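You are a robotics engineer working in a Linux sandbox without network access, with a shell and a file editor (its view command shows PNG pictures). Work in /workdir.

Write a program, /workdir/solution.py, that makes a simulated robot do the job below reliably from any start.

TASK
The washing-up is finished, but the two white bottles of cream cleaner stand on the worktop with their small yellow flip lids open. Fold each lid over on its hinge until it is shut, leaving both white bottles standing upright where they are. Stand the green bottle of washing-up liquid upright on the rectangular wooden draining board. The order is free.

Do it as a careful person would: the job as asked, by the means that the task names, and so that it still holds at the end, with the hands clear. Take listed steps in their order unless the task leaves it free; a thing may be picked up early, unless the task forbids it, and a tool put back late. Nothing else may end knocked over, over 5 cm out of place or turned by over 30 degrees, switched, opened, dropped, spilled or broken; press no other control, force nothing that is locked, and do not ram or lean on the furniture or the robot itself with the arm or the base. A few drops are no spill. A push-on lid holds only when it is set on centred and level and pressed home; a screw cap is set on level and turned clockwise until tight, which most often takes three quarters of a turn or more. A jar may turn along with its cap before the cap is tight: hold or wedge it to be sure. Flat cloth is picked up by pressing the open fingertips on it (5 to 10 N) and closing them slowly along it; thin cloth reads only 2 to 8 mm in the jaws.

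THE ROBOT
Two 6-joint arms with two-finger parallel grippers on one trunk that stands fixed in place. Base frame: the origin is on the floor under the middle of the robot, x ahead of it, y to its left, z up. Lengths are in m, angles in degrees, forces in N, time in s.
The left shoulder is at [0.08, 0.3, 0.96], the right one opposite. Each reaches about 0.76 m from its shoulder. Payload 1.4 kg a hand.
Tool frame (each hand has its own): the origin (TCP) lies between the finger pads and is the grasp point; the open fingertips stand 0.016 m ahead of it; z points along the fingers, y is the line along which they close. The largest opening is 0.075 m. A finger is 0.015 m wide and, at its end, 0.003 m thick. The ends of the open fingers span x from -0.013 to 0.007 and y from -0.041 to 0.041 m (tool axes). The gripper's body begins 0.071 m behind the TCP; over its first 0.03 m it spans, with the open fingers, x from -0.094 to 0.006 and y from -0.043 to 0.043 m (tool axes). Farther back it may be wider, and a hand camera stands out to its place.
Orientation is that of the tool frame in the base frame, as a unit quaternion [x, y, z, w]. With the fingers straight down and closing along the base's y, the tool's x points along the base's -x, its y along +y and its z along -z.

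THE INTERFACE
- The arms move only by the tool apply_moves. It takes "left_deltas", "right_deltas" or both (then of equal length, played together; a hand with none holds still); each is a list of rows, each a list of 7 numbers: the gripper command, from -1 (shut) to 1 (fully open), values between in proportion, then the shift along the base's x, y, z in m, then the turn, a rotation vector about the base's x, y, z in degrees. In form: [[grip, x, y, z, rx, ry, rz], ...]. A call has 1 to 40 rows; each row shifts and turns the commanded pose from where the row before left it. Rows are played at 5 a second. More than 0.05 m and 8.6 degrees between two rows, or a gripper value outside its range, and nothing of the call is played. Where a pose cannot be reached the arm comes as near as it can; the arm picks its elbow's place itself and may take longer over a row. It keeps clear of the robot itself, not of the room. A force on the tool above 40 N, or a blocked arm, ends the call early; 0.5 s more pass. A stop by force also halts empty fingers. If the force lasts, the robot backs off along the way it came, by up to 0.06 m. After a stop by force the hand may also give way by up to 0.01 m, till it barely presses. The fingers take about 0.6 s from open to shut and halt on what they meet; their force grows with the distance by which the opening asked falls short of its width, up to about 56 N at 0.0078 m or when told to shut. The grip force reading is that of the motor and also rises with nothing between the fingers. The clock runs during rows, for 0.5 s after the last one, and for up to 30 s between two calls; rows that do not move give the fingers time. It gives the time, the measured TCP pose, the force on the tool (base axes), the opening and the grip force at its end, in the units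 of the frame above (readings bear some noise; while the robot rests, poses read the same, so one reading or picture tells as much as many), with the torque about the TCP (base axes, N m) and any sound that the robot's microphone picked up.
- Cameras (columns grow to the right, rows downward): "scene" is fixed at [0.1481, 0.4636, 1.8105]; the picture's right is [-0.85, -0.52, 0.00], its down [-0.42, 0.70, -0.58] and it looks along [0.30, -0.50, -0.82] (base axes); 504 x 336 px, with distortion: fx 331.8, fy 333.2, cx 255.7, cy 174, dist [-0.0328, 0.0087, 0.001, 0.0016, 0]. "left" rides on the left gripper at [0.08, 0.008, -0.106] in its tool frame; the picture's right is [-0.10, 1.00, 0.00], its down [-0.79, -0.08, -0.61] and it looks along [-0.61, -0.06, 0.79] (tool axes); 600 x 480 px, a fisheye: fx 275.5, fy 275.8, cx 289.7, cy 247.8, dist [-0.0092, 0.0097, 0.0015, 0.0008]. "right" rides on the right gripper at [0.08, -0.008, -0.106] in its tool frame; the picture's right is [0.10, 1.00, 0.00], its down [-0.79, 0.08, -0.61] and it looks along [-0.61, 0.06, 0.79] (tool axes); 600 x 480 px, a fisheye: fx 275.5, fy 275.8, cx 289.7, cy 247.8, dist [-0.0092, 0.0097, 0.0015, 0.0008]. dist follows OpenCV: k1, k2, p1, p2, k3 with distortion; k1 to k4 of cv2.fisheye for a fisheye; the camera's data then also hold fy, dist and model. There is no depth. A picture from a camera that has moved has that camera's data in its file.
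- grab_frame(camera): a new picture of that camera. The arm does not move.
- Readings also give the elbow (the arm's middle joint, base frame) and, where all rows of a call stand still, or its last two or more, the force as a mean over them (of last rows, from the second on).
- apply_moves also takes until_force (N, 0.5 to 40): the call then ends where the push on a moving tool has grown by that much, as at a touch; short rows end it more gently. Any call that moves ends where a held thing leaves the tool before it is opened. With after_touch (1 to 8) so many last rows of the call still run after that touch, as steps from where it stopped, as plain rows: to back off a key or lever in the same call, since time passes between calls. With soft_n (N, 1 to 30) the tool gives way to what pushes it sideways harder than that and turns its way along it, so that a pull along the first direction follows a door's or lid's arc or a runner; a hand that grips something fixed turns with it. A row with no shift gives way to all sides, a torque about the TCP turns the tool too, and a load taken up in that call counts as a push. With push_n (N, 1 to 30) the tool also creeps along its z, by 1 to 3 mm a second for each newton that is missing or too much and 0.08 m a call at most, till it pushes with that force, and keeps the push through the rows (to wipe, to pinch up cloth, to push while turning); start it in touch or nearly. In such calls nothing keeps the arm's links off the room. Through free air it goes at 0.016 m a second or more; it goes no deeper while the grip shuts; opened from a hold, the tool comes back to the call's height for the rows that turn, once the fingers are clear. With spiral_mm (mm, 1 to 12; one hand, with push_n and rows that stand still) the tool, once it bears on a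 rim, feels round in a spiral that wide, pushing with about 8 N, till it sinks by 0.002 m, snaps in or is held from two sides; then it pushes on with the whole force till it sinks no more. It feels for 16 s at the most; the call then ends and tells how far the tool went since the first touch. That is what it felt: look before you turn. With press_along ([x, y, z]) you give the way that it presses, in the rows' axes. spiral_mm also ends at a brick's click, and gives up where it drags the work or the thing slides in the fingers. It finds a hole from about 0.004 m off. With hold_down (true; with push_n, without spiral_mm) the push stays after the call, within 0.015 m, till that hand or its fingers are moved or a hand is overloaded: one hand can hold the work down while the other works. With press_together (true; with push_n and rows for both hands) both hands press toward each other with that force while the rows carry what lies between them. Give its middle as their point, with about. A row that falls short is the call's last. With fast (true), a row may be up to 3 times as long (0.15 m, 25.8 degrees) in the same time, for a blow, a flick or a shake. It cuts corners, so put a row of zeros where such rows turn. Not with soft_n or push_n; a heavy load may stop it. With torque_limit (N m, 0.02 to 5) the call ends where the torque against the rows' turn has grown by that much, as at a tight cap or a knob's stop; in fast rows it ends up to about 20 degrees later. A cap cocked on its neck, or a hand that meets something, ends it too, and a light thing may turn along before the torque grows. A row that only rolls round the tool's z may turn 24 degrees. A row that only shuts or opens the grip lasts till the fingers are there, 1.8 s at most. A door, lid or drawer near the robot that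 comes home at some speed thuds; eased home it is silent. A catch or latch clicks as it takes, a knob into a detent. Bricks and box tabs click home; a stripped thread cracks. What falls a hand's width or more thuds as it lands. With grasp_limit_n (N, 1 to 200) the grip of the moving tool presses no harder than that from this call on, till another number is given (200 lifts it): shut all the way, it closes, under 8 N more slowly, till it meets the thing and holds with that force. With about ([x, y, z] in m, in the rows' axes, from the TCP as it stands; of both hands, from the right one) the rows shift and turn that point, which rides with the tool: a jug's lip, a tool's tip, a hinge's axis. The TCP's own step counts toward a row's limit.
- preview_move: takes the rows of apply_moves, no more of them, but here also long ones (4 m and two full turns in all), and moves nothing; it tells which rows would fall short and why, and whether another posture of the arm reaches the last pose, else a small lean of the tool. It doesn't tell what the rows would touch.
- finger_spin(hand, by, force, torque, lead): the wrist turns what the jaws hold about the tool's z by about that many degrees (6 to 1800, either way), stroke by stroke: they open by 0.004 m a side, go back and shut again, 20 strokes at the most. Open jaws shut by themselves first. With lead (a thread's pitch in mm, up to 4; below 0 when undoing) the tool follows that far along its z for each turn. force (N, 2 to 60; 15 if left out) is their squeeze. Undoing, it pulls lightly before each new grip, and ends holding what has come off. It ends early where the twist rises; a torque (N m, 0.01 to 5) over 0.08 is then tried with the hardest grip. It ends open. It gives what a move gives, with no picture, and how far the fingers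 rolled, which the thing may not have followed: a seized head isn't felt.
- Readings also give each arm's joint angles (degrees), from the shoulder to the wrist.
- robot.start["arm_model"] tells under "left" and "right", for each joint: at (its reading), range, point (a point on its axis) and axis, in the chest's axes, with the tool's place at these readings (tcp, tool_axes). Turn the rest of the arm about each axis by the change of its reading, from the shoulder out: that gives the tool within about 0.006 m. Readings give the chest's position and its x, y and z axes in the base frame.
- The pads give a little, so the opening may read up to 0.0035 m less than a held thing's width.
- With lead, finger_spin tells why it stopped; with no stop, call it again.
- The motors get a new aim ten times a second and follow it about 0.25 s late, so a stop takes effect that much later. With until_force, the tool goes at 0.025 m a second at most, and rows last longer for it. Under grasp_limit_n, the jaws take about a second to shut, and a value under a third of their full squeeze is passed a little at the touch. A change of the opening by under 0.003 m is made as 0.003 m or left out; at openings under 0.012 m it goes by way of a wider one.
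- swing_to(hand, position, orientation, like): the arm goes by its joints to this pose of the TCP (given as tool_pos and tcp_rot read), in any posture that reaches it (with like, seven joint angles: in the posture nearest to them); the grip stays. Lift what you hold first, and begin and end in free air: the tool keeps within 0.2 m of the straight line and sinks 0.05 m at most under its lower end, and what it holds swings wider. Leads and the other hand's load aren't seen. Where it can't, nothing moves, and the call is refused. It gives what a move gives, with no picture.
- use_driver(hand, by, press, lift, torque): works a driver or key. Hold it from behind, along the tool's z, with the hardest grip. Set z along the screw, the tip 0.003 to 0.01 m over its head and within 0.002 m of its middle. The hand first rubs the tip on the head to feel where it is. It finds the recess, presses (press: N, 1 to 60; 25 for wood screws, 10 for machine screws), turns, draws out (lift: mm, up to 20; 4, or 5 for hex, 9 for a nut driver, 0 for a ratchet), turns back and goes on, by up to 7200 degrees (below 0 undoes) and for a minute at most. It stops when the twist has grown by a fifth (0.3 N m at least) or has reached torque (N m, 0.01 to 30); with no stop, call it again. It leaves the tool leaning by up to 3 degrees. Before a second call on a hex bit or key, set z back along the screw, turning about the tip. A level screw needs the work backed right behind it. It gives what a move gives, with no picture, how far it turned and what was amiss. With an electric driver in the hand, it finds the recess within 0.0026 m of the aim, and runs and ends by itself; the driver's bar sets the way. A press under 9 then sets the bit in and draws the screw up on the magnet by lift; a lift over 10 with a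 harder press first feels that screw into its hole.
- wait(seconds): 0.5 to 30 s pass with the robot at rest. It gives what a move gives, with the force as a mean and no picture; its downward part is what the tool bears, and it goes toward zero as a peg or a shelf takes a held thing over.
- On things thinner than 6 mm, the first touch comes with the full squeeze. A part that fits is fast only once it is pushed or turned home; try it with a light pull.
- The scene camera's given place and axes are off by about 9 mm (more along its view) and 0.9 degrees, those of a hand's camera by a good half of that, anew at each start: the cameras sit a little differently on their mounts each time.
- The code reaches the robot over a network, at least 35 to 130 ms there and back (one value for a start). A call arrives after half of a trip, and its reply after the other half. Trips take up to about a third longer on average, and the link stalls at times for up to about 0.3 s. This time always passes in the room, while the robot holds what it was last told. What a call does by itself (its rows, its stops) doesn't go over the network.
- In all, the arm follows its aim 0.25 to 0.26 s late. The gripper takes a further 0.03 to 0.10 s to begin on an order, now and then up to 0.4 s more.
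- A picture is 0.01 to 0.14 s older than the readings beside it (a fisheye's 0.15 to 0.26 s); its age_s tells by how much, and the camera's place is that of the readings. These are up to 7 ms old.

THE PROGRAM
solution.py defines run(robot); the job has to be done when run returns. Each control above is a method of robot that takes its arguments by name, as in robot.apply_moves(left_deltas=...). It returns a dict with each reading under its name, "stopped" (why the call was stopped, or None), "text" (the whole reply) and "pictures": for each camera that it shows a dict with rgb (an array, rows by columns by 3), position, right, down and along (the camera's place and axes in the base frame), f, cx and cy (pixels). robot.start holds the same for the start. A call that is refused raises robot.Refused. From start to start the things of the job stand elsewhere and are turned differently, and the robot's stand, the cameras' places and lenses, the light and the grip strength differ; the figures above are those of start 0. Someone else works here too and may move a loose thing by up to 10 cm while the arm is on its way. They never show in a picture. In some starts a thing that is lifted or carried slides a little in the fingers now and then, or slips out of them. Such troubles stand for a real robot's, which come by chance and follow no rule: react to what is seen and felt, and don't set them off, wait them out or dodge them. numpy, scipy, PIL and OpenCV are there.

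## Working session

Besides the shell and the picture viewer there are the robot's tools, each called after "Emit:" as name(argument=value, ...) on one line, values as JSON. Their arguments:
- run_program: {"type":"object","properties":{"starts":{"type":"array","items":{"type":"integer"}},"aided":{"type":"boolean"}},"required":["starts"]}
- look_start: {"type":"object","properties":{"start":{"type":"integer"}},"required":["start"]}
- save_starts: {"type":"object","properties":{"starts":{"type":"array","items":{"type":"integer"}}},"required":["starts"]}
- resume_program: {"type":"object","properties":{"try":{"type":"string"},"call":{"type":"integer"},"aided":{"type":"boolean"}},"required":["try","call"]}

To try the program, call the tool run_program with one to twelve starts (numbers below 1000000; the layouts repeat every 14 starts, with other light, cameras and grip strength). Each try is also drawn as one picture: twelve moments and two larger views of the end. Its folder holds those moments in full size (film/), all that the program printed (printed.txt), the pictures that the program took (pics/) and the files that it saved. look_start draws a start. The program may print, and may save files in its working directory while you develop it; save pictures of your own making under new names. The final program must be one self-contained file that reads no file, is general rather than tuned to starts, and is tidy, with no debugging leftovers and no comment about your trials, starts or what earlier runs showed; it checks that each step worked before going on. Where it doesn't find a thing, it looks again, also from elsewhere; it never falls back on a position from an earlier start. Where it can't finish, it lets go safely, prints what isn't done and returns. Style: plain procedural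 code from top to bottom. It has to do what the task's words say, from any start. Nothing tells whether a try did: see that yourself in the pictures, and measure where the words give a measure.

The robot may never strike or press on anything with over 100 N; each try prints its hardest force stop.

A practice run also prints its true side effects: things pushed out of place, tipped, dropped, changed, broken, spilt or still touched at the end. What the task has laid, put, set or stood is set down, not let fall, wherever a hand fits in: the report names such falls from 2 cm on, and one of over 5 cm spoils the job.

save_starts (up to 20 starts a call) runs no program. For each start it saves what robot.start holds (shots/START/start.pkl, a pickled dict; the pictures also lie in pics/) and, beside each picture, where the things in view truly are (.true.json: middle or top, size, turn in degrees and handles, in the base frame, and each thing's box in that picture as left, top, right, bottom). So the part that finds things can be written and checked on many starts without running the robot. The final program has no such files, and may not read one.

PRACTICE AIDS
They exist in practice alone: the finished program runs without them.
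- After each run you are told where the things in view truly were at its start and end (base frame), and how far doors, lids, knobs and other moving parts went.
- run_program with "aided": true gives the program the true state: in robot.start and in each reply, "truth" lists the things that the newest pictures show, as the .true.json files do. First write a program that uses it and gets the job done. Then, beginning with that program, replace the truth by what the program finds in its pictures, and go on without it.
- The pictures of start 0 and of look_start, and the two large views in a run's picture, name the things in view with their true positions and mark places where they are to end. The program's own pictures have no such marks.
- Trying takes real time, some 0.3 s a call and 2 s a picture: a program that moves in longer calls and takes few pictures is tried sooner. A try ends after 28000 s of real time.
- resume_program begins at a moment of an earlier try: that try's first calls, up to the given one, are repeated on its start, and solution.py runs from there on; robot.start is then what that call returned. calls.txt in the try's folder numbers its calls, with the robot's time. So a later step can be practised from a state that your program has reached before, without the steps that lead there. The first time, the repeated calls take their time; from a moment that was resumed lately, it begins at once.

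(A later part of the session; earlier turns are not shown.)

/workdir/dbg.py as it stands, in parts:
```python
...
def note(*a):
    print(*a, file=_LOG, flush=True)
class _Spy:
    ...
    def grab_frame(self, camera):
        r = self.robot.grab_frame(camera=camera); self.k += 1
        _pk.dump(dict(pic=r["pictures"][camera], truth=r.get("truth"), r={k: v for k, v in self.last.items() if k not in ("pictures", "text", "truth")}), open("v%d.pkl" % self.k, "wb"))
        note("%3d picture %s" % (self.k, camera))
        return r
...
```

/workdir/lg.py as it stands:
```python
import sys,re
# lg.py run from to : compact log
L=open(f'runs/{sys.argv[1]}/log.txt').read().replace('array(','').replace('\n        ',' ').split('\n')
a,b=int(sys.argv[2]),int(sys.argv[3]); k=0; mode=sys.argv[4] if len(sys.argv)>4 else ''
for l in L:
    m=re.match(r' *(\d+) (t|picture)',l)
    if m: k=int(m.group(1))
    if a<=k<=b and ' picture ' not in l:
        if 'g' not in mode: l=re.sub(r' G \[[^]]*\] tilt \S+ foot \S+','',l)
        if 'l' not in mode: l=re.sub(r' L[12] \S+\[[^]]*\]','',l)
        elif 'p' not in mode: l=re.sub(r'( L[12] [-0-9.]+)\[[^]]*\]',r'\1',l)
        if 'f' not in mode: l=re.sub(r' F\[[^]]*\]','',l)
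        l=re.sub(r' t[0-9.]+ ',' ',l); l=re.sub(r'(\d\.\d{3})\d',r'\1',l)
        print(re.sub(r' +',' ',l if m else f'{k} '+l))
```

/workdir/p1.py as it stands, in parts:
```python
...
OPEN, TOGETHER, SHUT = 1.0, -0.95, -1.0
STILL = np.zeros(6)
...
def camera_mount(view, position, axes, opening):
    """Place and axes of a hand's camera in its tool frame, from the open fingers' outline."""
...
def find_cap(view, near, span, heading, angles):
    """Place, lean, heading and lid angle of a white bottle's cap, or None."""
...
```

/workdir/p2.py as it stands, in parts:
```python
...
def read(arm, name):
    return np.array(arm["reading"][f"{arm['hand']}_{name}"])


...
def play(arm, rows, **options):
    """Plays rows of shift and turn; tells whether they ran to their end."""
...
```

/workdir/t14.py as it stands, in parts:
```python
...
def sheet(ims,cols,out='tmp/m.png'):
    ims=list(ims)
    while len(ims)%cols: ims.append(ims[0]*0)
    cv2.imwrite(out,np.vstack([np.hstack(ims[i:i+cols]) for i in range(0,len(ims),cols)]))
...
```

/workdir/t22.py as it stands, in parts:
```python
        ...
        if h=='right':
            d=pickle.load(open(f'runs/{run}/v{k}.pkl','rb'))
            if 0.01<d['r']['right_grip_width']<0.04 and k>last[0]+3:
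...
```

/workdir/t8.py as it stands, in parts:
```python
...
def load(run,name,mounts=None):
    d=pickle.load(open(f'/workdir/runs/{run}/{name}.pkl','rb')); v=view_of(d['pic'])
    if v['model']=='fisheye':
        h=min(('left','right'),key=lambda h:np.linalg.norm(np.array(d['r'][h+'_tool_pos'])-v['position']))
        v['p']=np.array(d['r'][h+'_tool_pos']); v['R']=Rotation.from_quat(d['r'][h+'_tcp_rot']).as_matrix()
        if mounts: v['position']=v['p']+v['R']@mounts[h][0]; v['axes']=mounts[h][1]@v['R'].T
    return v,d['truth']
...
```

```bash
cd /workdir; python3 lg.py 028_start64 30 48 glpf; cat t14.py; cat mk.sh; cat e11.py
```

```text
 33 r n5 g1.00 d[39 80 79] r[0 0 5] -> [ 0.307 -0.199 1.222] y4.8 d37.7 r-0.1 F[ 1 -2 -3] w0.075/0 
34 find_green [ 0.706 -0.124 1.113 0.533 0.125 128.971 ]
34 find_green [ 0.712 -0.114 1.116 -1.578 0.087 121.885]
34 find_green None
34 find_green [ 0.705 -0.120 1.116 0.527 -0.043 125.590]
34 find_whites [[0.55 , 0.264, 1.105]), [0.526, 0.064, 1.105])]
34 find_board ([ 0.728, -0.006, 0.91 ]), [-0.052, -0.998, 0. ]))
 35 r n6 g1.00 d[-38 -81 -82] r[ 0 0 -5] -> [ 0.269 -0.279 1.142] y-0.3 d38.9 r0.0 F[0 2 2] w0.075/0 
 36 l n6 g1.00 d[130 -3 15] r[-3 -9 26] -> [0.398 0.276 1.151] y-4.4 d28.6 r-0.0 F[-1 1 -3] w0.075/0 
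37 find_cap [ 0.530 0.267 1.120 1.318 -1.893 -0.865 117.131]
 38 l n8 g1.00 d[30 37 18] r[ -9 -19 -39] -> [0.430 0.311 1.171] y-43.5 d7.5 r0.1 F[1 0 1] w0.075/0 
39 find_cap [ 0.530 0.274 1.116 4.016 -0.632 -0.479 122.201]
 40 l n4 g-0.95 d[0 0 0] r[0 0 0] -> [0.430 0.311 1.171] y-43.5 d7.4 r0.1 F[ 0 -2 -1] w0.001/0 
 41 l n3 g-0.95 d[ 24 -28 -24] r[0 1 0] -> [0.453 0.285 1.150] y-44.0 d7.7 r0.3 F[1 0 2] w0.001/0 
 42 l n11 g-0.95 d[46 -2 1] r[0 0 0] -> [0.499 0.282 1.149] y-44.1 d8.1 r-0.2 F[-2 0 -3] w0.001/0 
 43 l n7 g-0.95 d[27 1 -2] r[0 0 0] -> [0.525 0.284 1.146] y-44.1 d8.4 r-0.5 F[-5 -1 -2] w0.001/0 
 44 l n4 g-0.95 d[ 2 -1 -11] r[ 0 -1 0] -> [0.529 0.284 1.139] y-43.8 d7.9 r0.3 F[-1 1 2] w0.001/0 
 45 l n3 g-0.95 d[ 0 -3 36] r[0 0 0] -> [0.528 0.280 1.174] y-43.8 d7.7 r0.7 F[-3 0 -2] w0.001/0 
46 find_cap None
 47 l n2 g-0.95 d[1 1 1] r[0 1 0] -> [0.529 0.280 1.173] y-43.9 d8.0 r-0.2 F[-4 -2 -3] w0.001/0 
 48 l n5 g-0.95 d[-101 35 5] r[0 0 0] -> [0.435 0.314 1.179] y-43.8 d8.4 r-0.7 F[3 1 2] w0.001/0 
from t8 import *
from vis import draw
import re,glob,os
def looks(run,fn='find_cap'):
    """(k, view, logged result, truth) for each logged call of fn"""
    L=open(f'runs/{run}/log.txt').read().replace('\n        ',' ').split('\n'); M={}; out=[]
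    for l in L:
        m=re.match(r' *(\d+) picture (\w+)',l)
        if m: k,h=int(m.group(1)),m.group(2)
        if 'camera_mount' in l:
            v,_=load(run,f'v{k}'); m_,q=camera_mount(v,v['p'],v['R'],0.075)
            if q>M.get(h+'q',-1): M[h]=m_; M[h+'q']=q
        if fn in l:
            v,T=load(run,f'v{k}',M); x=re.findall(r'-?\d+\.\d*(?:e-?\d+)?',l.split(fn)[1])
            out.append((k,v,np.array(x,float) if x else None,T))
    return out
def crop(v,shape,x,size):
    im=v['rgb'][:,:,::-1].copy(); k=3; im=cv2.resize(im,None,fx=k,fy=k,interpolation=cv2.INTER_CUBIC)
    P=[x[:3]+p@frame_of(x).T for p in shape(x,True)[0]]; draw(im,v,P,k=k)
    uv=project(v,np.vstack(P))*k; c=((uv.min(0)+uv.max(0))/2).astype(int); r=int((uv.max(0)-uv.min(0)).max()*0.75)
    im=cv2.copyMakeBorder(im,r,r,r,r,0)[max(c[1],0):c[1]+2*r,max(c[0],0):c[0]+2*r]
    im=cv2.resize(im,(size,size),interpolation=cv2.INTER_AREA)
    return im[::-1,::-1].copy() if v['model']=='fisheye' else im
def sheet(ims,cols,out='tmp/m.png'):
    ims=list(ims)
    while len(ims)%cols: ims.append(ims[0]*0)
    cv2.imwrite(out,np.vstack([np.hstack(ims[i:i+cols]) for i in range(0,len(ims),cols)]))
if __name__=='__main__':
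    ims=[]
    for run,ks in (('015_start1',(61,82,91,107,112,115,126)),('015_start6',(63,69,91,95,100)),('015_start11',(68,105,113,118))):
        last=None
        for k,v,x,T in looks(run):
            if k in ks:
                y=x if x is not None else last
                im=crop(v,cap_shape,y,300); cv2.putText(im,f'{run[9:]}:{k}',(3,14),0,0.5,(0,0,255),1); ims.append(im)
            if x is not None: last=x
    sheet(ims,6)
#!/bin/bash
(cat p1.py p2.py; echo "$1"; cat e11.py dbg.py) > solution.py
def run(robot):
    arm=dict(robot=robot,hand=HAND,side=1 if HAND=='left' else -1,reading=robot.start,grip=TOGETHER,mount_share=1)
    cap=np.array(CAP)
    axes=pointing(from_shoulder(arm,cap)[1]-DYAW*arm["side"],DIP)
    for s in SS:
        tip_to(arm,cap,np.array([AIM,0,H]),axes,within=0.002)
        d=np.r_[-UP,0,0,0]; rows=ROWS(s)
        play(arm,[d*v for v in rows],fast=max(rows)>0.05)
        if arm['reading'].get('heard') or arm['reading']['stopped']: print('RESULT',s,arm['reading'].get('heard'),arm['reading']['stopped']); break
    else: print('RESULT none')
```

```bash
cd /workdir; cat > t31.py <<'E'
from t14 import *
ims=[]
for k in (37,39,46,49):
    d=pickle.load(open(f'runs/028_start64/v{k}.pkl','rb'))
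    ims.append(d['pic']['rgb'][::-1,::-1,::-1].copy())
sheet(ims,2)
E
python3 t31.py; cat t8.py | head -30; cat runs/028_start64/printed.txt
```

```text
from p1 import *
import pickle,time,sys
np.set_printoptions(precision=3,suppress=True,linewidth=170)
def load(run,name,mounts=None):
    d=pickle.load(open(f'/workdir/runs/{run}/{name}.pkl','rb')); v=view_of(d['pic'])
    if v['model']=='fisheye':
        h=min(('left','right'),key=lambda h:np.linalg.norm(np.array(d['r'][h+'_tool_pos'])-v['position']))
        v['p']=np.array(d['r'][h+'_tool_pos']); v['R']=Rotation.from_quat(d['r'][h+'_tcp_rot']).as_matrix()
        if mounts: v['position']=v['p']+v['R']@mounts[h][0]; v['axes']=mounts[h][1]@v['R'].T
    return v,d['truth']
def truths(s):
    import json
    T={}
    for k in (s%14,s%14+14,s%14+28):
        for t in json.load(open(f'shots/{k}/pics/000_scene.true.json'))['things']:
            T.setdefault(t['name'],set()).add(tuple(t['centre']))
    return np.array(list(T['washing-up liquid'])[0]),np.array(sorted(T['cream cleaner'],key=lambda c:c[1])),np.array(list(T['draining board'])[0])
if __name__=='__main__':
  old=pickle.load(open('mounts.pkl','rb')); M={}
  for s in (1,3,4,6,7,8,10,11,12,13):
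    run=f'004_start{s}'; m={}
    for h,n in(('right','homeR'),('left','homeL')):
        v,_=load(run,n); t=time.time(); m[h],q=camera_mount(v,v['p'],v['R'],0.075); print(s,h,m[h][0]*1000,round(q,2),round(time.time()-t,1),end=' | ')
    print(); M[s]=m
    G,W,B=truths(s); G[2]=0.9+GREEN_HEIGHT; W[:,2]=1.105
    for n in('scene','homeR','homeL','b0','g0','g1'):
        v,_=load(run,n,m); t=time.time()
        g=find_green(v,[0.5,-0.1,0.9+GREEN_HEIGHT],[0.2,0.5,0 if n=='scene' else 0.06]); t1=time.time()-t
        ws=spot(v,WHITE_PATTERN,[0.52,0,1.105],[0.2,0.55,0 if n=='scene' else 0.06])
        print('  ',n,'green',None if g is None else (np.round((g[0][:3]-G)*1000),np.round(g[0][3:5],1),round(g[1],2)),'%.1fs'%t1,'white',' '.join('%s %.2f'%(np.round((p-W[np.argmin(np.linalg.norm(W-p,axis=1))])*1000).astype(int),sc) for p,sc in ws[:4]))
```

View /workdir/tmp/m.png

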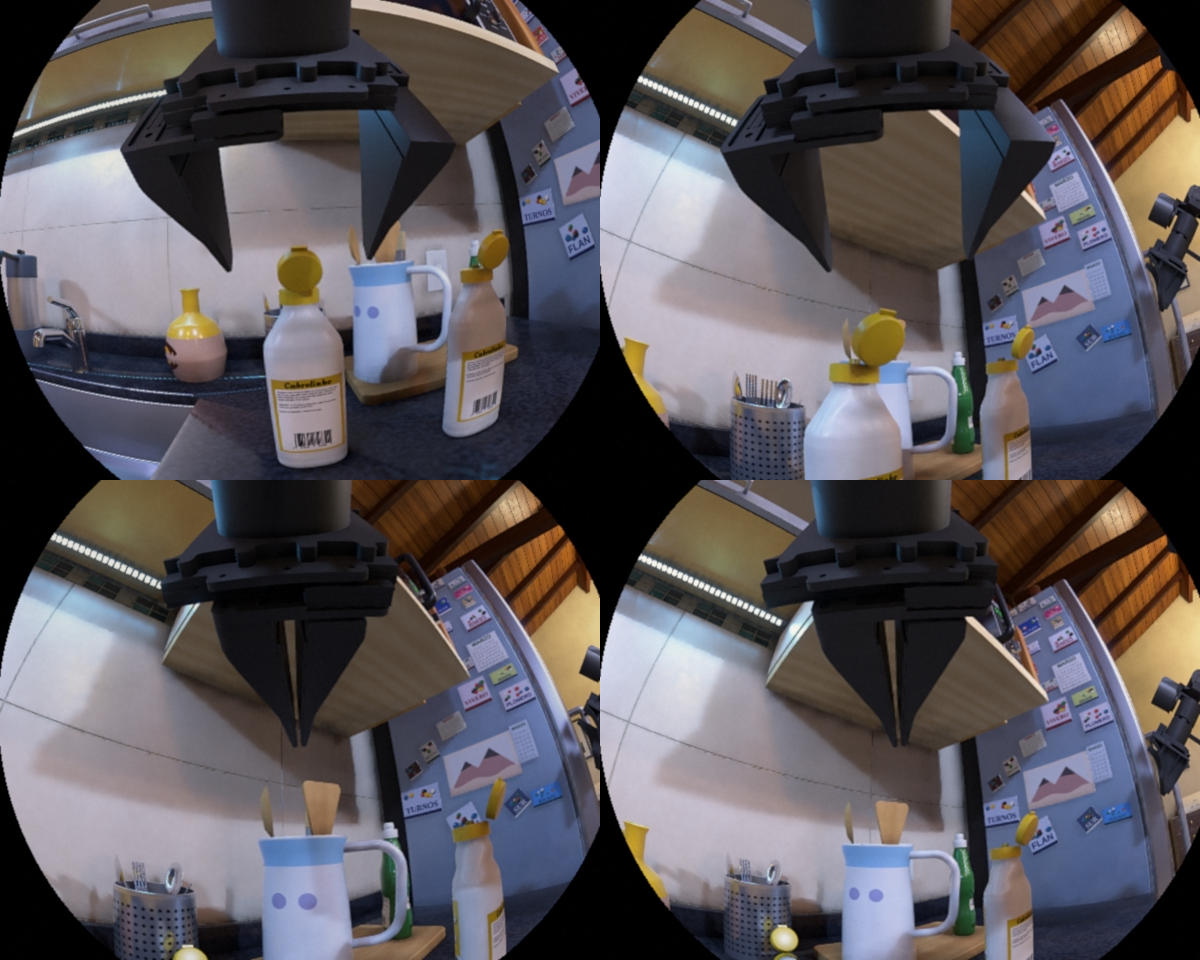

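```bash
cd /workdir; cat > e12.py <<'E'
def run(robot):
    arm=dict(robot=robot,hand='left',side=1,reading=robot.start,grip=TOGETHER,mount_share=1,clicked=False)
    for i in range(12):
        play(arm,[np.array([0.006,0,0.0003,0,0,0]),STILL])
        r=robot.grab_frame(camera='left')
        for t in r['truth']:
            if 'cream' in t['name'] or 'lid' in t['name']: print(i,t, file=open('tr.txt','a'))
E
cat p1.py p2.py e12.py dbg.py > solution.py; python3 -c "import solution"
```

```text
(no output)
```

Emit:
resume_program(try="028_start64", call=41, aided=true)

```text
start 64: the program ran to its end; ended at 77 s after 24 calls; force stops 0; side effects: none; picture: runs/029_start64/film.png
truly, at the start (base frame, m): cream cleaner flip lid middle [0.5, 0.27, 1.122], turned to 120.0 degrees (shut 0.0, open 150.0); second cream cleaner flip lid middle [0.48, 0.07, 1.122], turned to 120.0 degrees (shut 0.0, open 150.0); washing-up liquid middle [0.405, -0.195, 1.012], turned -48.0 degrees; draining board middle [0.733, 0.01, 0.91], turned -90.0 degrees; magnetic card middle [0.491, -0.448, 1.135], turned 180.0 degrees; magnetic card middle [0.407, -0.448, 1.13], turned -180.0 degrees; magnetic card middle [0.652, -0.448, 1.121], turned 180.0 degrees; magnetic landscape picture middle [0.568, -0.448, 1.274], turned -180.0 degrees; magnetic note pad middle [0.426, -0.448, 1.291], turned -180.0 degrees; cream cleaner middle [0.533, 0.27, 1.003], turned 90.0 degrees; end top drawer middle [0.56, -0.127, 0.735], slid to 0.0 (shut 0.0, open 0.4); magnetic card middle [0.781, -0.448, 1.222], turned -180.0 degrees; cream cleaner middle [0.513, 0.07, 1.003], turned 90.0 degrees; magnetic card middle [0.719, -0.448, 1.369], turned 180.0 degrees; magnetic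 card middle [0.788, -0.448, 1.326], turned 180.0 degrees; pastry brush middle [0.734, 0.077, 1.05], turned -67.0 degrees
truly, at the end (base frame, m): cream cleaner flip lid middle [0.529, 0.27, 1.12], turned to 30.8 degrees (shut 0.0, open 150.0); second cream cleaner flip lid middle [0.48, 0.07, 1.122], turned to 120.0 degrees (shut 0.0, open 150.0); washing-up liquid middle [0.711, -0.104, 1.033], turned -48.0 degrees; draining board middle [0.733, 0.01, 0.91], turned -90.0 degrees; cream cleaner middle [0.533, 0.27, 1.003], turned 90.0 degrees; magnetic card middle [0.407, -0.448, 1.13], turned -180.0 degrees; fork middle [0.757, 0.275, 0.992], turned 68.0 degrees; wooden spatula middle [0.685, 0.117, 1.056], turned 164.0 degrees; cream cleaner middle [0.513, 0.07, 1.003], turned 90.0 degrees; magnetic note pad middle [0.426, -0.448, 1.291], turned -180.0 degrees; wooden spoon middle [0.738, 0.141, 1.06], turned 63.0 degrees; magnetic card middle [0.491, -0.448, 1.135], turned 180.0 degrees; enamel jug middle [0.689, 0.09, 1.02], turned -148.0 degrees; fork middle [0.792, 0.264, 0.977], turned 153.0 degrees; soup spoon middle [0.792, 0.307, 0.992], turned 11.0 degrees; pastry brush middle [0.734, 0.077, 1.05], turned -67.0 degrees
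truly, parts that move: cream cleaner flip lid turns from 0 (shut) to 150 (open) degrees: 120 at the start, 30.8 to 120 on the way, 30.8 at the end; second cream cleaner flip lid turns from 0 (shut) to 150 (open) degrees: 120 at the start, 120 to 120 on the way, 120 at the end; end top drawer slides from 0 (shut) to 400 (open) mm: 0 at the start, 0 to 0 on the way, 0 at the end; worktop light switch turns from -10 (shut) to 10 (open) degrees: 10 at the start, 10 to 10 on the way, 10 at the end
```

```bash
cd /workdir; cat runs/029_start64/log.txt | grep -v picture | cut -c1-220; head -4 runs/029_start64/tr.txt; cat > t31.py <<'E'
from t14 import *
import sys
run=sys.argv[1]
ims=[]
for k in map(int,sys.argv[2:]):
    d=pickle.load(open(f'runs/{run}/v{k}.pkl','rb'))
    im=d['pic']['rgb'][::-1,::-1,::-1][180:420,190:430].copy(); im=cv2.resize(im,(300,300),interpolation=cv2.INTER_CUBIC);cv2.putText(im,str(k),(3,14),0,0.5,(0,0,255),1); ims.append(im)
sheet(ims,4)
E
python3 t31.py 029_start64 2 4 6 8 10 12 14 16 18 20 22 24
```

```text
  1 t64.9 l n2 g-0.95 d[6 0 0] r[0 0 0] -> [0.4582 0.2854 1.1434] y-44.3 d8.1 r-0.5 F[-4  0 -2] w0.0017/0     L1 120.0[0.513, 0.27, 1.107] L2 120.0[0.493, 0.07, 1.107] G [0.711, -0.104, 1.033] tilt 0 foot 0.92
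  3 t66.0 l n2 g-0.95 d[6 0 0] r[0 0 0] -> [0.4644 0.2848 1.1457] y-44.3 d8.0 r-0.4 F[-3  0 -1] w0.0017/0     L1 120.0[0.513, 0.27, 1.107] L2 120.0[0.493, 0.07, 1.107] G [0.711, -0.104, 1.033] tilt 0 foot 0.92
  5 t67.2 l n2 g-0.95 d[6 0 0] r[0 0 0] -> [0.4702 0.2843 1.1478] y-44.3 d7.9 r-0.2 F[-3  0 -2] w0.0017/0     L1 116.1[0.513, 0.27, 1.107] L2 120.0[0.493, 0.07, 1.107] G [0.711, -0.104, 1.033] tilt 0 foot 0.92
  7 t68.3 l n2 g-0.95 d[6 0 0] r[0 0 0] -> [0.4762 0.2839 1.15  ] y-44.4 d7.7 r0.1 F[-3 -1 -2] w0.0017/0     L1 104.6[0.513, 0.27, 1.107] L2 120.0[0.493, 0.07, 1.107] G [0.711, -0.104, 1.033] tilt 0 foot 0.92
  9 t69.4 l n2 g-0.95 d[6 0 0] r[0 0 0] -> [0.4825 0.284  1.1496] y-44.4 d7.7 r0.1 F[-4 -1 -1] w0.0017/0     L1 94.1[0.513, 0.27, 1.107] L2 120.0[0.493, 0.07, 1.107] G [0.711, -0.104, 1.033] tilt 0 foot 0.92
 11 t70.5 l n2 g-0.95 d[6 0 0] r[0 0 0] -> [0.4894 0.2845 1.1486] y-44.3 d7.9 r-0.1 F[-4  0 -3] w0.0017/0     L1 83.8[0.513, 0.27, 1.107] L2 120.0[0.493, 0.07, 1.107] G [0.711, -0.104, 1.033] tilt 0 foot 0.92
 13 t71.7 l n2 g-0.95 d[6 0 0] r[0 0 0] -> [0.4944 0.2844 1.1488] y-44.3 d7.9 r-0.2 F[-3 -1 -2] w0.0017/0     L1 72.5[0.513, 0.27, 1.107] L2 120.0[0.493, 0.07, 1.107] G [0.711, -0.104, 1.033] tilt 0 foot 0.92
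 15 t72.8 l n2 g-0.95 d[6 0 0] r[0 0 0] -> [0.5011 0.2845 1.1499] y-44.4 d7.8 r-0.1 F[-4 -1 -2] w0.0017/0     L1 58.0[0.513, 0.27, 1.107] L2 120.0[0.493, 0.07, 1.107] G [0.711, -0.104, 1.033] tilt 0 foot 0.92
 17 t73.9 l n2 g-0.95 d[6 0 0] r[0 0 0] -> [0.5073 0.2845 1.15  ] y-44.3 d7.9 r-0.1 F[-4  0 -3] w0.0017/0     L1 47.4[0.513, 0.27, 1.107] L2 120.0[0.493, 0.07, 1.107] G [0.711, -0.104, 1.033] tilt 0 foot 0.92
 19 t75.0 l n2 g-0.95 d[6 0 0] r[0 0 0] -> [0.5127 0.2849 1.15  ] y-44.3 d7.9 r-0.1 F[-4 -2 -2] w0.0017/0     L1 39.7[0.513, 0.27, 1.107] L2 120.0[0.493, 0.07, 1.107] G [0.711, -0.104, 1.033] tilt 0 foot 0.92
 21 t76.2 l n2 g-0.95 d[6 0 0] r[0 0 0] -> [0.5187 0.2846 1.1508] y-44.3 d7.8 r-0.0 F[-4 -1 -2] w0.0017/0     L1 33.9[0.513, 0.27, 1.107] L2 120.0[0.493, 0.07, 1.107] G [0.711, -0.104, 1.033] tilt 0 foot 0.92
 23 t77.3 l n2 g-0.95 d[6 0 0] r[0 0 0] -> [0.525  0.2855 1.1515] y-44.3 d7.7 r0.2 F[-3 -1 -2] w0.0017/0     L1 30.8[0.513, 0.27, 1.107] L2 120.0[0.493, 0.07, 1.107] G [0.711, -0.104, 1.033] tilt 0 foot 0.92
0 {'name': 'cream cleaner flip lid', 'centre': [0.5, 0.27, 1.122], 'handles': [[0.492, 0.27, 1.143]], 'moves': 'turns', 'axis': [0.0, -1.0, 0.0], 'pivot': [0.513, 0.27, 1.107], 'now': 120.0, 'shut_open': [0.0, 150.0]}
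0 {'name': 'second cream cleaner flip lid', 'centre': [0.48, 0.07, 1.122], 'handles': [[0.472, 0.07, 1.143]], 'moves': 'turns', 'axis': [0.0, -1.0, 0.0], 'pivot': [0.493, 0.07, 1.107], 'now': 120.0, 'shut_open': [0.0, 150.0]}
0 {'name': 'cream cleaner', 'centre': [0.533, 0.27, 1.003], 'size': [0.08, 0.046, 0.205], 'yaw': 90.0, 'tilt': 0, 'foot_top_z': [0.9, 1.105]}
0 {'name': 'cream cleaner', 'centre': [0.513, 0.07, 1.003], 'size': [0.08, 0.046, 0.205], 'yaw': 90.0, 'tilt': 0, 'foot_top_z': [0.9, 1.105]}
```

View /workdir/tmp/m.png

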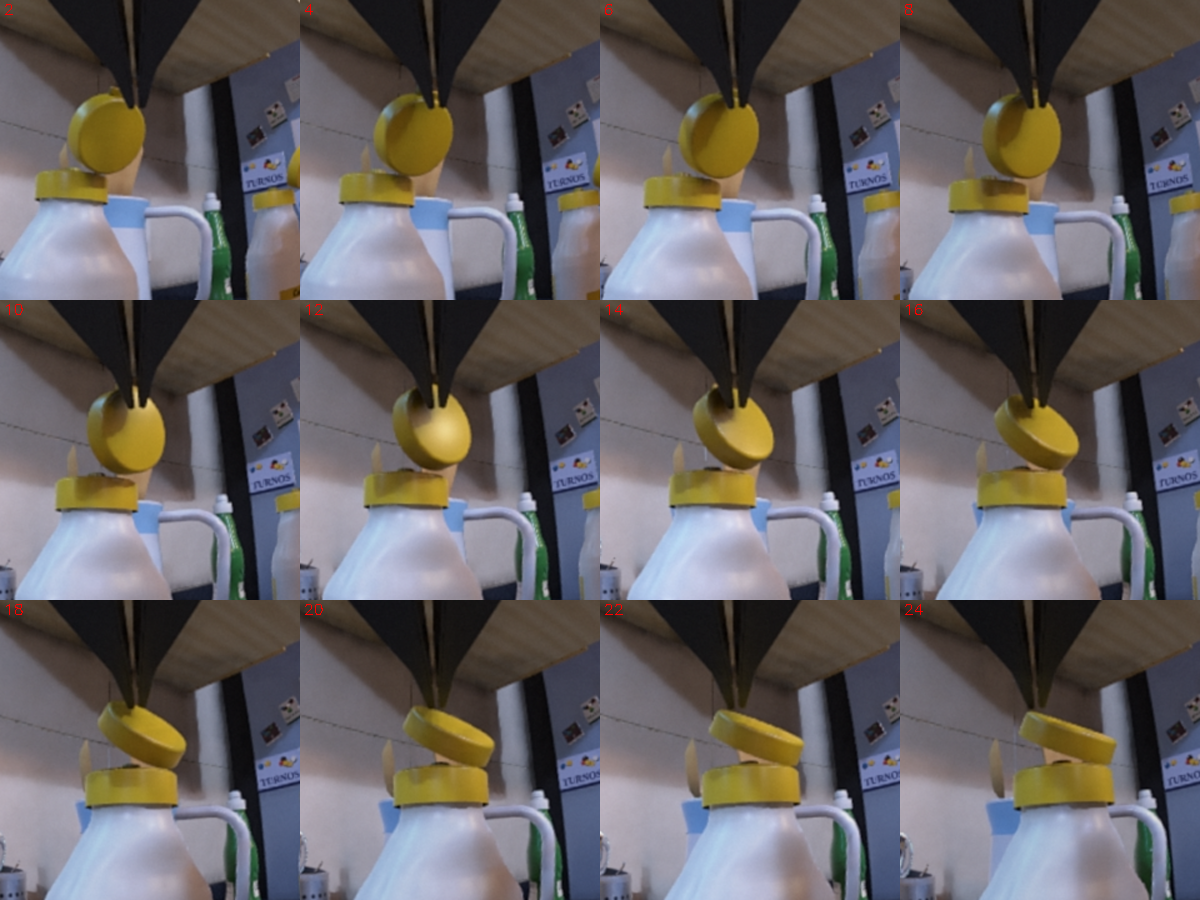

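```bash
cd /workdir; cat > e12.py <<'E'
def run(robot):
    arm=dict(robot=robot,hand='left',side=1,reading=robot.start,grip=TOGETHER,mount_share=1,clicked=False)
    play(arm,[np.array([0.0046,-0.0002,0.0001,0,0,0])]*3)
    for i in range(6):
        play(arm,[np.array([0.0046,-0.0002,0.0001,0,0,0])])
        r=robot.grab_frame(camera='left')
        for t in r['truth']:
            if t['name']=='cream cleaner' and t['centre'][1]>0.2: note('   ',t['centre'],t['tilt'])
E
cat p1.py p2.py e12.py dbg.py > solution.py; python3 -c "import solution"
```

```text
(no output)
```

Emit:
resume_program(try="028_start64", call=41, aided=true)

```text
start 64: the program ran to its end; ended at 71 s after 13 calls; force stops 0; side effects: cream cleaner lid is still touched; picture: runs/030_start64/film.png
truly, at the start (base frame, m): cream cleaner flip lid middle [0.5, 0.27, 1.122], turned to 120.0 degrees (shut 0.0, open 150.0); second cream cleaner flip lid middle [0.48, 0.07, 1.122], turned to 120.0 degrees (shut 0.0, open 150.0); washing-up liquid middle [0.405, -0.195, 1.012], turned -48.0 degrees; draining board middle [0.733, 0.01, 0.91], turned -90.0 degrees; magnetic card middle [0.491, -0.448, 1.135], turned 180.0 degrees; magnetic card middle [0.407, -0.448, 1.13], turned -180.0 degrees; magnetic card middle [0.652, -0.448, 1.121], turned 180.0 degrees; magnetic landscape picture middle [0.568, -0.448, 1.274], turned -180.0 degrees; magnetic note pad middle [0.426, -0.448, 1.291], turned -180.0 degrees; cream cleaner middle [0.533, 0.27, 1.003], turned 90.0 degrees; end top drawer middle [0.56, -0.127, 0.735], slid to 0.0 (shut 0.0, open 0.4); magnetic card middle [0.781, -0.448, 1.222], turned -180.0 degrees; cream cleaner middle [0.513, 0.07, 1.003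], turned 90.0 degrees; magnetic card middle [0.719, -0.448, 1.369], turned 180.0 degrees; magnetic card middle [0.788, -0.448, 1.326], turned 180.0 degrees; pastry brush middle [0.734, 0.077, 1.05], turned -67.0 degrees
truly, at the end (base frame, m): cream cleaner flip lid middle [0.515, 0.27, 1.127], turned to 73.2 degrees (shut 0.0, open 150.0); second cream cleaner flip lid middle [0.48, 0.07, 1.122], turned to 120.0 degrees (shut 0.0, open 150.0); washing-up liquid middle [0.711, -0.104, 1.033], turned -48.0 degrees; draining board middle [0.733, 0.01, 0.91], turned -90.0 degrees; cream cleaner middle [0.533, 0.27, 1.003], turned 90.0 degrees; magnetic card middle [0.407, -0.448, 1.13], turned -180.0 degrees; cream cleaner middle [0.513, 0.07, 1.003], turned 90.0 degrees; wooden spatula middle [0.685, 0.117, 1.056], turned 164.0 degrees; magnetic note pad middle [0.426, -0.448, 1.291], turned -180.0 degrees; fork middle [0.757, 0.275, 0.992], turned 68.0 degrees; magnetic card middle [0.491, -0.448, 1.135], turned 180.0 degrees; wooden spoon middle [0.738, 0.141, 1.06], turned 63.0 degrees; enamel jug middle [0.689, 0.09, 1.02], turned -148.0 degrees; fork middle [0.792, 0.264, 0.977], turned 153.0 degrees; pastry brush middle [0.734, 0.077, 1.05], turned -67.0 degrees; soup spoon middle [0.792, 0.307, 0.992], turned 11.0 degrees
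truly, parts that move: cream cleaner flip lid turns from 0 (shut) to 150 (open) degrees: 120 at the start, 73.2 to 120 on the way, 73.2 at the end; second cream cleaner flip lid turns from 0 (shut) to 150 (open) degrees: 120 at the start, 120 to 120 on the way, 120 at the end; end top drawer slides from 0 (shut) to 400 (open) mm: 0 at the start, 0 to 0 on the way, 0 at the end
```

```bash
cd /workdir; cat runs/030_start64/log.txt | grep -v picture | cut -c1-140; python3 t31.py 030_start64 3 5 7 9 11 13
```

```text
  1 t65.1 l n3 g-0.95 d[14 -1  0] r[0 0 0] -> [0.4658 0.2842 1.1459] y-44.2 d8.0 r-0.4 F[-6 -1 -4] w0.0017/0     L1 120.0[0.513, 0.27, 1.107
  2 t65.9 l n1 g-0.95 d[5 0 0] r[0 0 0] -> [0.4707 0.2835 1.1479] y-44.3 d7.9 r-0.2 F[-4  0 -2] w0.0017/0     L1 114.7[0.513, 0.27, 1.107] L
    [0.533, 0.27, 1.003] 0
  4 t66.8 l n1 g-0.95 d[5 0 0] r[0 0 0] -> [0.4745 0.2835 1.1495] y-44.3 d7.8 r-0.0 F[-3 -1 -2] w0.0017/0     L1 107.4[0.513, 0.27, 1.107] L
    [0.533, 0.27, 1.003] 0
  6 t67.8 l n1 g-0.95 d[5 0 0] r[0 0 0] -> [0.4806 0.283  1.1486] y-44.3 d7.8 r-0.0 F[-4 -1 -2] w0.0017/0     L1 97.1[0.513, 0.27, 1.107] L2
    [0.533, 0.27, 1.003] 0
  8 t68.7 l n1 g-0.95 d[5 0 0] r[0 0 0] -> [0.4846 0.2828 1.1462] y-44.4 d8.1 r-0.4 F[-6 -2 -4] w0.0017/0     L1 91.1[0.513, 0.27, 1.107] L2
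    [0.533, 0.27, 1.003] 0
 10 t69.6 l n1 g-0.95 d[5 0 0] r[0 0 0] -> [0.4898 0.283  1.1472] y-44.3 d7.9 r-0.2 F[-4 -2 -3] w0.0017/0     L1 82.9[0.513, 0.27, 1.107] L2
    [0.533, 0.27, 1.003] 0
 12 t70.5 l n1 g-0.95 d[5 0 0] r[0 0 0] -> [0.4939 0.2825 1.1479] y-44.3 d7.9 r-0.2 F[-4  0 -2] w0.0017/0     L1 73.2[0.513, 0.27, 1.107] L2
    [0.533, 0.27, 1.003] 0
```

```bash
cd /workdir; cat > e12.py <<'E'
def run(robot):
    arm=dict(robot=robot,hand='left',side=1,reading=robot.start,grip=TOGETHER,mount_share=1,clicked=False)
    play(arm,[np.array([0.0046,-0.0002,0.001,0,0,0])]*3)
    for i in range(5):
        play(arm,[np.array([0.004,-0.0002,-0.002,0,0,0])])
        r=robot.grab_frame(camera='left')
        for t in r['truth']:
            if t['name']=='cream cleaner' and t['centre'][1]>0.2: note('   ',t['centre'],t['tilt'])
E
cat p1.py p2.py e12.py dbg.py > solution.py; python3 -c "import solution"
```

```text
(no output)
```

Emit:
resume_program(try="028_start64", call=41, aided=true)

```text
start 64: the program ran to its end; ended at 70 s after 11 calls; force stops 0; side effects: none; picture: runs/031_start64/film.png
truly, at the start (base frame, m): cream cleaner flip lid middle [0.5, 0.27, 1.122], turned to 120.0 degrees (shut 0.0, open 150.0); second cream cleaner flip lid middle [0.48, 0.07, 1.122], turned to 120.0 degrees (shut 0.0, open 150.0); washing-up liquid middle [0.405, -0.195, 1.012], turned -48.0 degrees; draining board middle [0.733, 0.01, 0.91], turned -90.0 degrees; magnetic card middle [0.491, -0.448, 1.135], turned 180.0 degrees; magnetic card middle [0.407, -0.448, 1.13], turned -180.0 degrees; magnetic card middle [0.652, -0.448, 1.121], turned 180.0 degrees; magnetic landscape picture middle [0.568, -0.448, 1.274], turned -180.0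 degrees; magnetic note pad middle [0.426, -0.448, 1.291], turned -180.0 degrees; cream cleaner middle [0.533, 0.27, 1.003], turned 90.0 degrees; end top drawer middle [0.56, -0.127, 0.735], slid to 0.0 (shut 0.0, open 0.4); magnetic card middle [0.781, -0.448, 1.222], turned -180.0 degrees; cream cleaner middle [0.513, 0.07, 1.003], turned 90.0 degrees; magnetic card middle [0.719, -0.448, 1.369], turned 180.0 degrees; magnetic card middle [0.788, -0.448, 1.326], turned 180.0 degrees; pastry brush middle [0.734, 0.077, 1.05], turned -67.0 degrees
truly, at the end (base frame, m): cream cleaner flip lid middle [0.513, 0.27, 1.127], turned to 82.3 degrees (shut 0.0, open 150.0); second cream cleaner flip lid middle [0.48, 0.07, 1.122], turned to 120.0 degrees (shut 0.0, open 150.0); washing-up liquid middle [0.711, -0.104, 1.033], turned -48.0 degrees; draining board middle [0.733, 0.01, 0.91], turned -90.0 degrees; cream cleaner middle [0.533, 0.27, 1.003], turned 90.0 degrees; magnetic card middle [0.407, -0.448, 1.13], turned -180.0 degrees; cream cleaner middle [0.513, 0.07, 1.003], turned 90.0 degrees; wooden spatula middle [0.685, 0.117, 1.056], turned 164.0 degrees; magnetic note pad middle [0.426, -0.448, 1.291], turned -180.0 degrees; fork middle [0.757, 0.275, 0.992], turned 68.0 degrees; magnetic card middle [0.491, -0.448, 1.135], turned 180.0 degrees; wooden spoon middle [0.738, 0.141, 1.06], turned 63.0 degrees; enamel jug middle [0.689, 0.09, 1.02], turned -148.0 degrees; fork middle [0.792, 0.264, 0.977], turned 153.0 degrees; pastry brush middle [0.734, 0.077, 1.05], turned -67.0 degrees; soup spoon middle [0.792, 0.307, 0.992], turned 11.0 degrees
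truly, parts that move: cream cleaner flip lid turns from 0 (shut) to 150 (open) degrees: 120 at the start, 82.3 to 121.1 on the way, 82.3 at the end; second cream cleaner flip lid turns from 0 (shut) to 150 (open) degrees: 120 at the start, 120 to 120 on the way, 120 at the end; end top drawer slides from 0 (shut) to 400 (open) mm: 0 at the start, 0 to 0 on the way, 0 at the end
```

```bash
cd /workdir; cat runs/031_start64/log.txt | grep -v picture | cut -c1-140
```

```text
  1 t65.1 l n3 g-0.95 d[14 -1  3] r[0 0 0] -> [0.4663 0.2844 1.1484] y-44.3 d8.0 r-0.3 F[-6  0 -4] w0.0017/0     L1 120.0[0.513, 0.27, 1.107
  2 t65.9 l n1 g-0.95 d[ 4  0 -2] r[0 0 0] -> [0.4702 0.2837 1.1483] y-44.3 d7.9 r-0.2 F[-3  0 -2] w0.0017/0     L1 119.5[0.514, 0.27, 1.107
    [0.534, 0.27, 1.003] 0
  4 t66.8 l n1 g-0.95 d[ 4  0 -2] r[0 0 0] -> [0.4737 0.2832 1.1483] y-44.5 d7.7 r0.1 F[-4 -1 -1] w0.0017/0     L1 119.5[0.517, 0.269, 1.107
    [0.535, 0.27, 1.003] 1
  6 t67.8 l n1 g-0.95 d[ 4  0 -2] r[0 0 0] -> [0.4778 0.2829 1.1469] y-44.4 d7.7 r0.1 F[-4  0 -2] w0.0017/0     L1 121.1[0.522, 0.27, 1.108]
    [0.538, 0.27, 1.003] 3
  8 t68.7 l n1 g-0.95 d[ 4  0 -2] r[0 0 0] -> [0.4821 0.2827 1.1432] y-44.5 d7.9 r-0.1 F[-4  0 -1] w0.0017/0     L1 114.3[0.522, 0.27, 1.108
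    [0.533, 0.27, 1.003] 0
 10 t69.6 l n1 g-0.95 d[ 4  0 -2] r[0 0 0] -> [0.4866 0.2826 1.1373] y-44.4 d8.1 r-0.7 F[-5  0 -3] w0.0017/0     L1 82.3[0.512, 0.27, 1.107]
    [0.533, 0.27, 1.003] 0
```

```bash
cd /workdir
cat > t32.py <<'E'
import re,glob,sys,numpy as np
for d in sorted(sum((glob.glob(f'runs/{p}_start*') for p in sys.argv[1:]),[])):
    L=open(d+'/log.txt').read().split('\n'); base={}; out={}
    for l in L:
        for name,ang,piv in re.findall(r'(L[12]) (-?[\d.]+)\[([^\]]*)\]',l):
            p=np.array(eval('['+piv+']')); ang=float(ang)
            base.setdefault(name,p)
            if 0.5<ang<119.9 or abs(p-base[name]).max()>0.0015:
                s='%.0f'%ang+('(%+d,%+d)'%tuple(np.round((p-base[name])[:2]*1000)) if abs(p-base[name]).max()>0.0005 else '')
                o=out.setdefault(name,[])
                if not o or o[-1]!=s: o.append(s)
    print(d[5:],' | '.join(k+' '+' '.join(v) for k,v in out.items()))
E
python3 t32.py 021 025 026 027
cat > t33.py <<'E'
from t14 import *
M={}
v,_=load('028_start64','v37'); M['left'],q=camera_mount(v,v['p'],v['R'],0.075); print(q)
cap=np.array([0.530,0.274,1.116,4.016,-0.632,-0.479,122.201])
for run,ks in (('029_start64',range(2,25,2)),('031_start64',(3,5,7,9,11))):
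  for k in ks:
    v,T=load(run,f'v{k}',M)
    tr=[t for t in T if t['name']=='cream cleaner flip lid'][0]
    print(k,tr['now'],tr['pivot'],find_cap(v,cap[:3],[.02,.02,.02],cap[5],(5,60,120)),find_cap(v,cap[:3],[.02,.02,.02],cap[5],(5,50,85,120)))
E
OMP_NUM_THREADS=1 python3 t33.py
```

```text
021_start14 L1 49 21 11 | L2 55 27 12 32 5
021_start16 L1 64 23 10 | L2 46 20 9 5
021_start18 L1 52 24 11 | L2 58 23 15 14
021_start21 L1 59 25 12 5(+1,+0) | L2 60 21 9
021_start24 L1 59 24 12 5 | L2 62 17 9 8
021_start25 L1 68 21 13 5 | L2 65 16 9 5
021_start26 L1 56 21 9 | L2 60 13 8 5 24 24(+3,+0) 24(+1,+0) 24
021_start27 L1 64 18 5 | L2 52 17 8 5
025_start14 L1 48 19 10 | L2 66 22 11 10 5
025_start28 L1 52 20 5 | L2 62 18 5
025_start29 L1 71 8 5 20(-1,+0) 20 5(-3,+0) 5(+1,+0) 5 | L2 77 24 9
025_start31 L1 62 23 8 5 | L2 65 22 10 5
025_start33 L1 59 21 7 16 | L2 55 15 5
025_start37 L1 60 19 5 | L2 54 22 11
026_start14 L1 55 20 10 | L2 50 21 11(-1,+0) 11
026_start17 L1 76 26 9 5 | L2 56 19 9
026_start18 L1 51 21 10 | L2 57 24 15
026_start28 L1 55 19 8 | L2 53 26 11 10 14
026_start29 L1 64 8 5 23 5(-4,+0) 5(+1,+0) 5 -0(-4,+0) | L2 63 25 11
026_start42 L1 47 19 5 | L2 52 23 11
027_start39 L1 66 19 11 5 | L2 59 19 10 5
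027_start40 L1 60 27 7 | L2 50 15 5
027_start41 L1 66 20 5 | L2 50 17 5
027_start44 L1 53 20 11 10 | L2 54 26 18 15(-1,+0) 15 -0(-2,+0)
027_start45 L1 62 23 11 5 | L2 63 20 13 12 9(+1,+0) 9
027_start46 L1 50 23 14 | L2 50 26 10 17 5(-2,+0) 5(-3,+0) 5(+1,+0) -0(-7,+0) -0(+2,+0)
027_start47 L1 53 19 7 5 | L2 56 17 7 5(+1,+0) 5
027_start49 L1 64 27 22 23 0(+4,+0) | L2 63 25 9 5
027_start50 L1 54 20 14 | L2 57 14 5
027_start51 L1 54 20 10 5 | L2 48 20 10 5(-2,+0) 5(+1,+0) 5
027_start52 L1 53 22 8 25 | L2 57 16 5
027_start62 L1 65 20 14 | L2 55 22 16 5(+11,+0) 5(+4,+0) 5(-1,+0)
0.9512195121951219
2 120.0 [0.513, 0.27, 1.107] [  0.5276   0.2702   1.1153   1.5906  -3.9616  -1.1549 118.4494] [  0.5276   0.2702   1.1153   1.5906  -3.9616  -1.1549 118.4494]
4 120.0 [0.513, 0.27, 1.107] [  0.5278   0.2703   1.115    1.4995  -3.4212  -1.0751 118.5532] [  0.5278   0.2703   1.115    1.4995  -3.4212  -1.0751 118.5532]
6 116.1 [0.513, 0.27, 1.107] [  0.5284   0.2701   1.1149   1.4315  -4.1153  -1.4581 114.7464] [  0.5284   0.2701   1.1149   1.4315  -4.1153  -1.4581 114.7464]
8 104.6 [0.513, 0.27, 1.107] [  0.5293   0.2699   1.1147   1.0909  -3.884   -0.9221 104.2309] [  0.5293   0.2699   1.1147   1.0909  -3.884   -0.9221 104.2309]
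10 94.1 [0.513, 0.27, 1.107] [ 0.5289  0.27    1.1145  1.2205 -4.2587 -1.0178 92.227 ] [ 0.5288  0.27    1.1148  1.2863 -5.0289 -1.1534 91.1297]
12 83.8 [0.513, 0.27, 1.107] [ 0.5294  0.2697  1.114   2.0511 -3.3397 -1.1986 82.2431] [ 0.5294  0.2697  1.1141  1.9485 -3.5198 -1.2489 82.3036]
14 72.5 [0.513, 0.27, 1.107] [ 0.5297  0.2693  1.1137  2.5632 -2.2331 -1.9927 71.6941] [ 0.5296  0.2694  1.1138  1.6469 -2.5833 -1.4328 72.0395]
16 58.0 [0.513, 0.27, 1.107] [ 0.5293  0.2699  1.1139  1.7352 -4.2153 -1.4364 55.7413] [ 0.5293  0.2699  1.1139  1.7837 -4.2339 -1.4786 55.6833]
18 47.4 [0.513, 0.27, 1.107] [ 0.5283  0.2708  1.1135  2.0761 -4.7338 -1.6858 44.563 ] [ 0.5283  0.2708  1.1135  2.0575 -4.7651 -1.6687 44.5293]
20 39.7 [0.513, 0.27, 1.107] [ 0.5268  0.2726  1.1121  3.2608 -2.4366 -8.63   44.4799] [ 0.5277  0.2717  1.1122  3.1835 -2.4691 -2.8583 39.2103]
22 33.9 [0.513, 0.27, 1.107] [ 0.5254  0.275   1.1122  0.5959 -1.72   19.8574 24.5582] [ 0.5281  0.2711  1.1129  1.5647 -3.9677 -6.602  36.1448]
24 30.8 [0.513, 0.27, 1.107] [ 0.5292  0.2712  1.1121  2.3398 -1.2486 13.0848 26.7726] [ 0.5292  0.2712  1.1121  2.3398 -1.2486 13.0848 26.7726]
3 119.5 [0.514, 0.27, 1.107] [  0.5304   0.2696   1.1152   1.8249  -2.6596  -1.4059 120.0967] [  0.5304   0.2696   1.1152   1.8249  -2.6596  -1.4059 120.0967]
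5 119.5 [0.517, 0.269, 1.107] [  0.5332   0.2691   1.1153   2.1086  -2.7908  -1.6327 118.6624] [  0.5332   0.2691   1.1153   2.1086  -2.7908  -1.6327 118.6624]
7 121.0 [0.522, 0.27, 1.108] [  0.537    0.2696   1.1158   1.5584  -2.6382  -1.1809 117.6282] [  0.537    0.2696   1.1158   1.5584  -2.6382  -1.1809 117.6282]
9 95.0 [0.513, 0.27, 1.107] [  0.5423   0.2695   1.1161   1.9992  -1.3804  -1.3232 119.4358] [  0.5423   0.2695   1.1161   1.9992  -1.3804  -1.3232 119.4358]
11 82.3 [0.512, 0.27, 1.107] [ 0.5286  0.2689  1.1142  2.8648 -2.5837 -2.2158 81.1699] [ 0.5285  0.2688  1.114   3.7549 -2.376  -2.488  79.9348]
```

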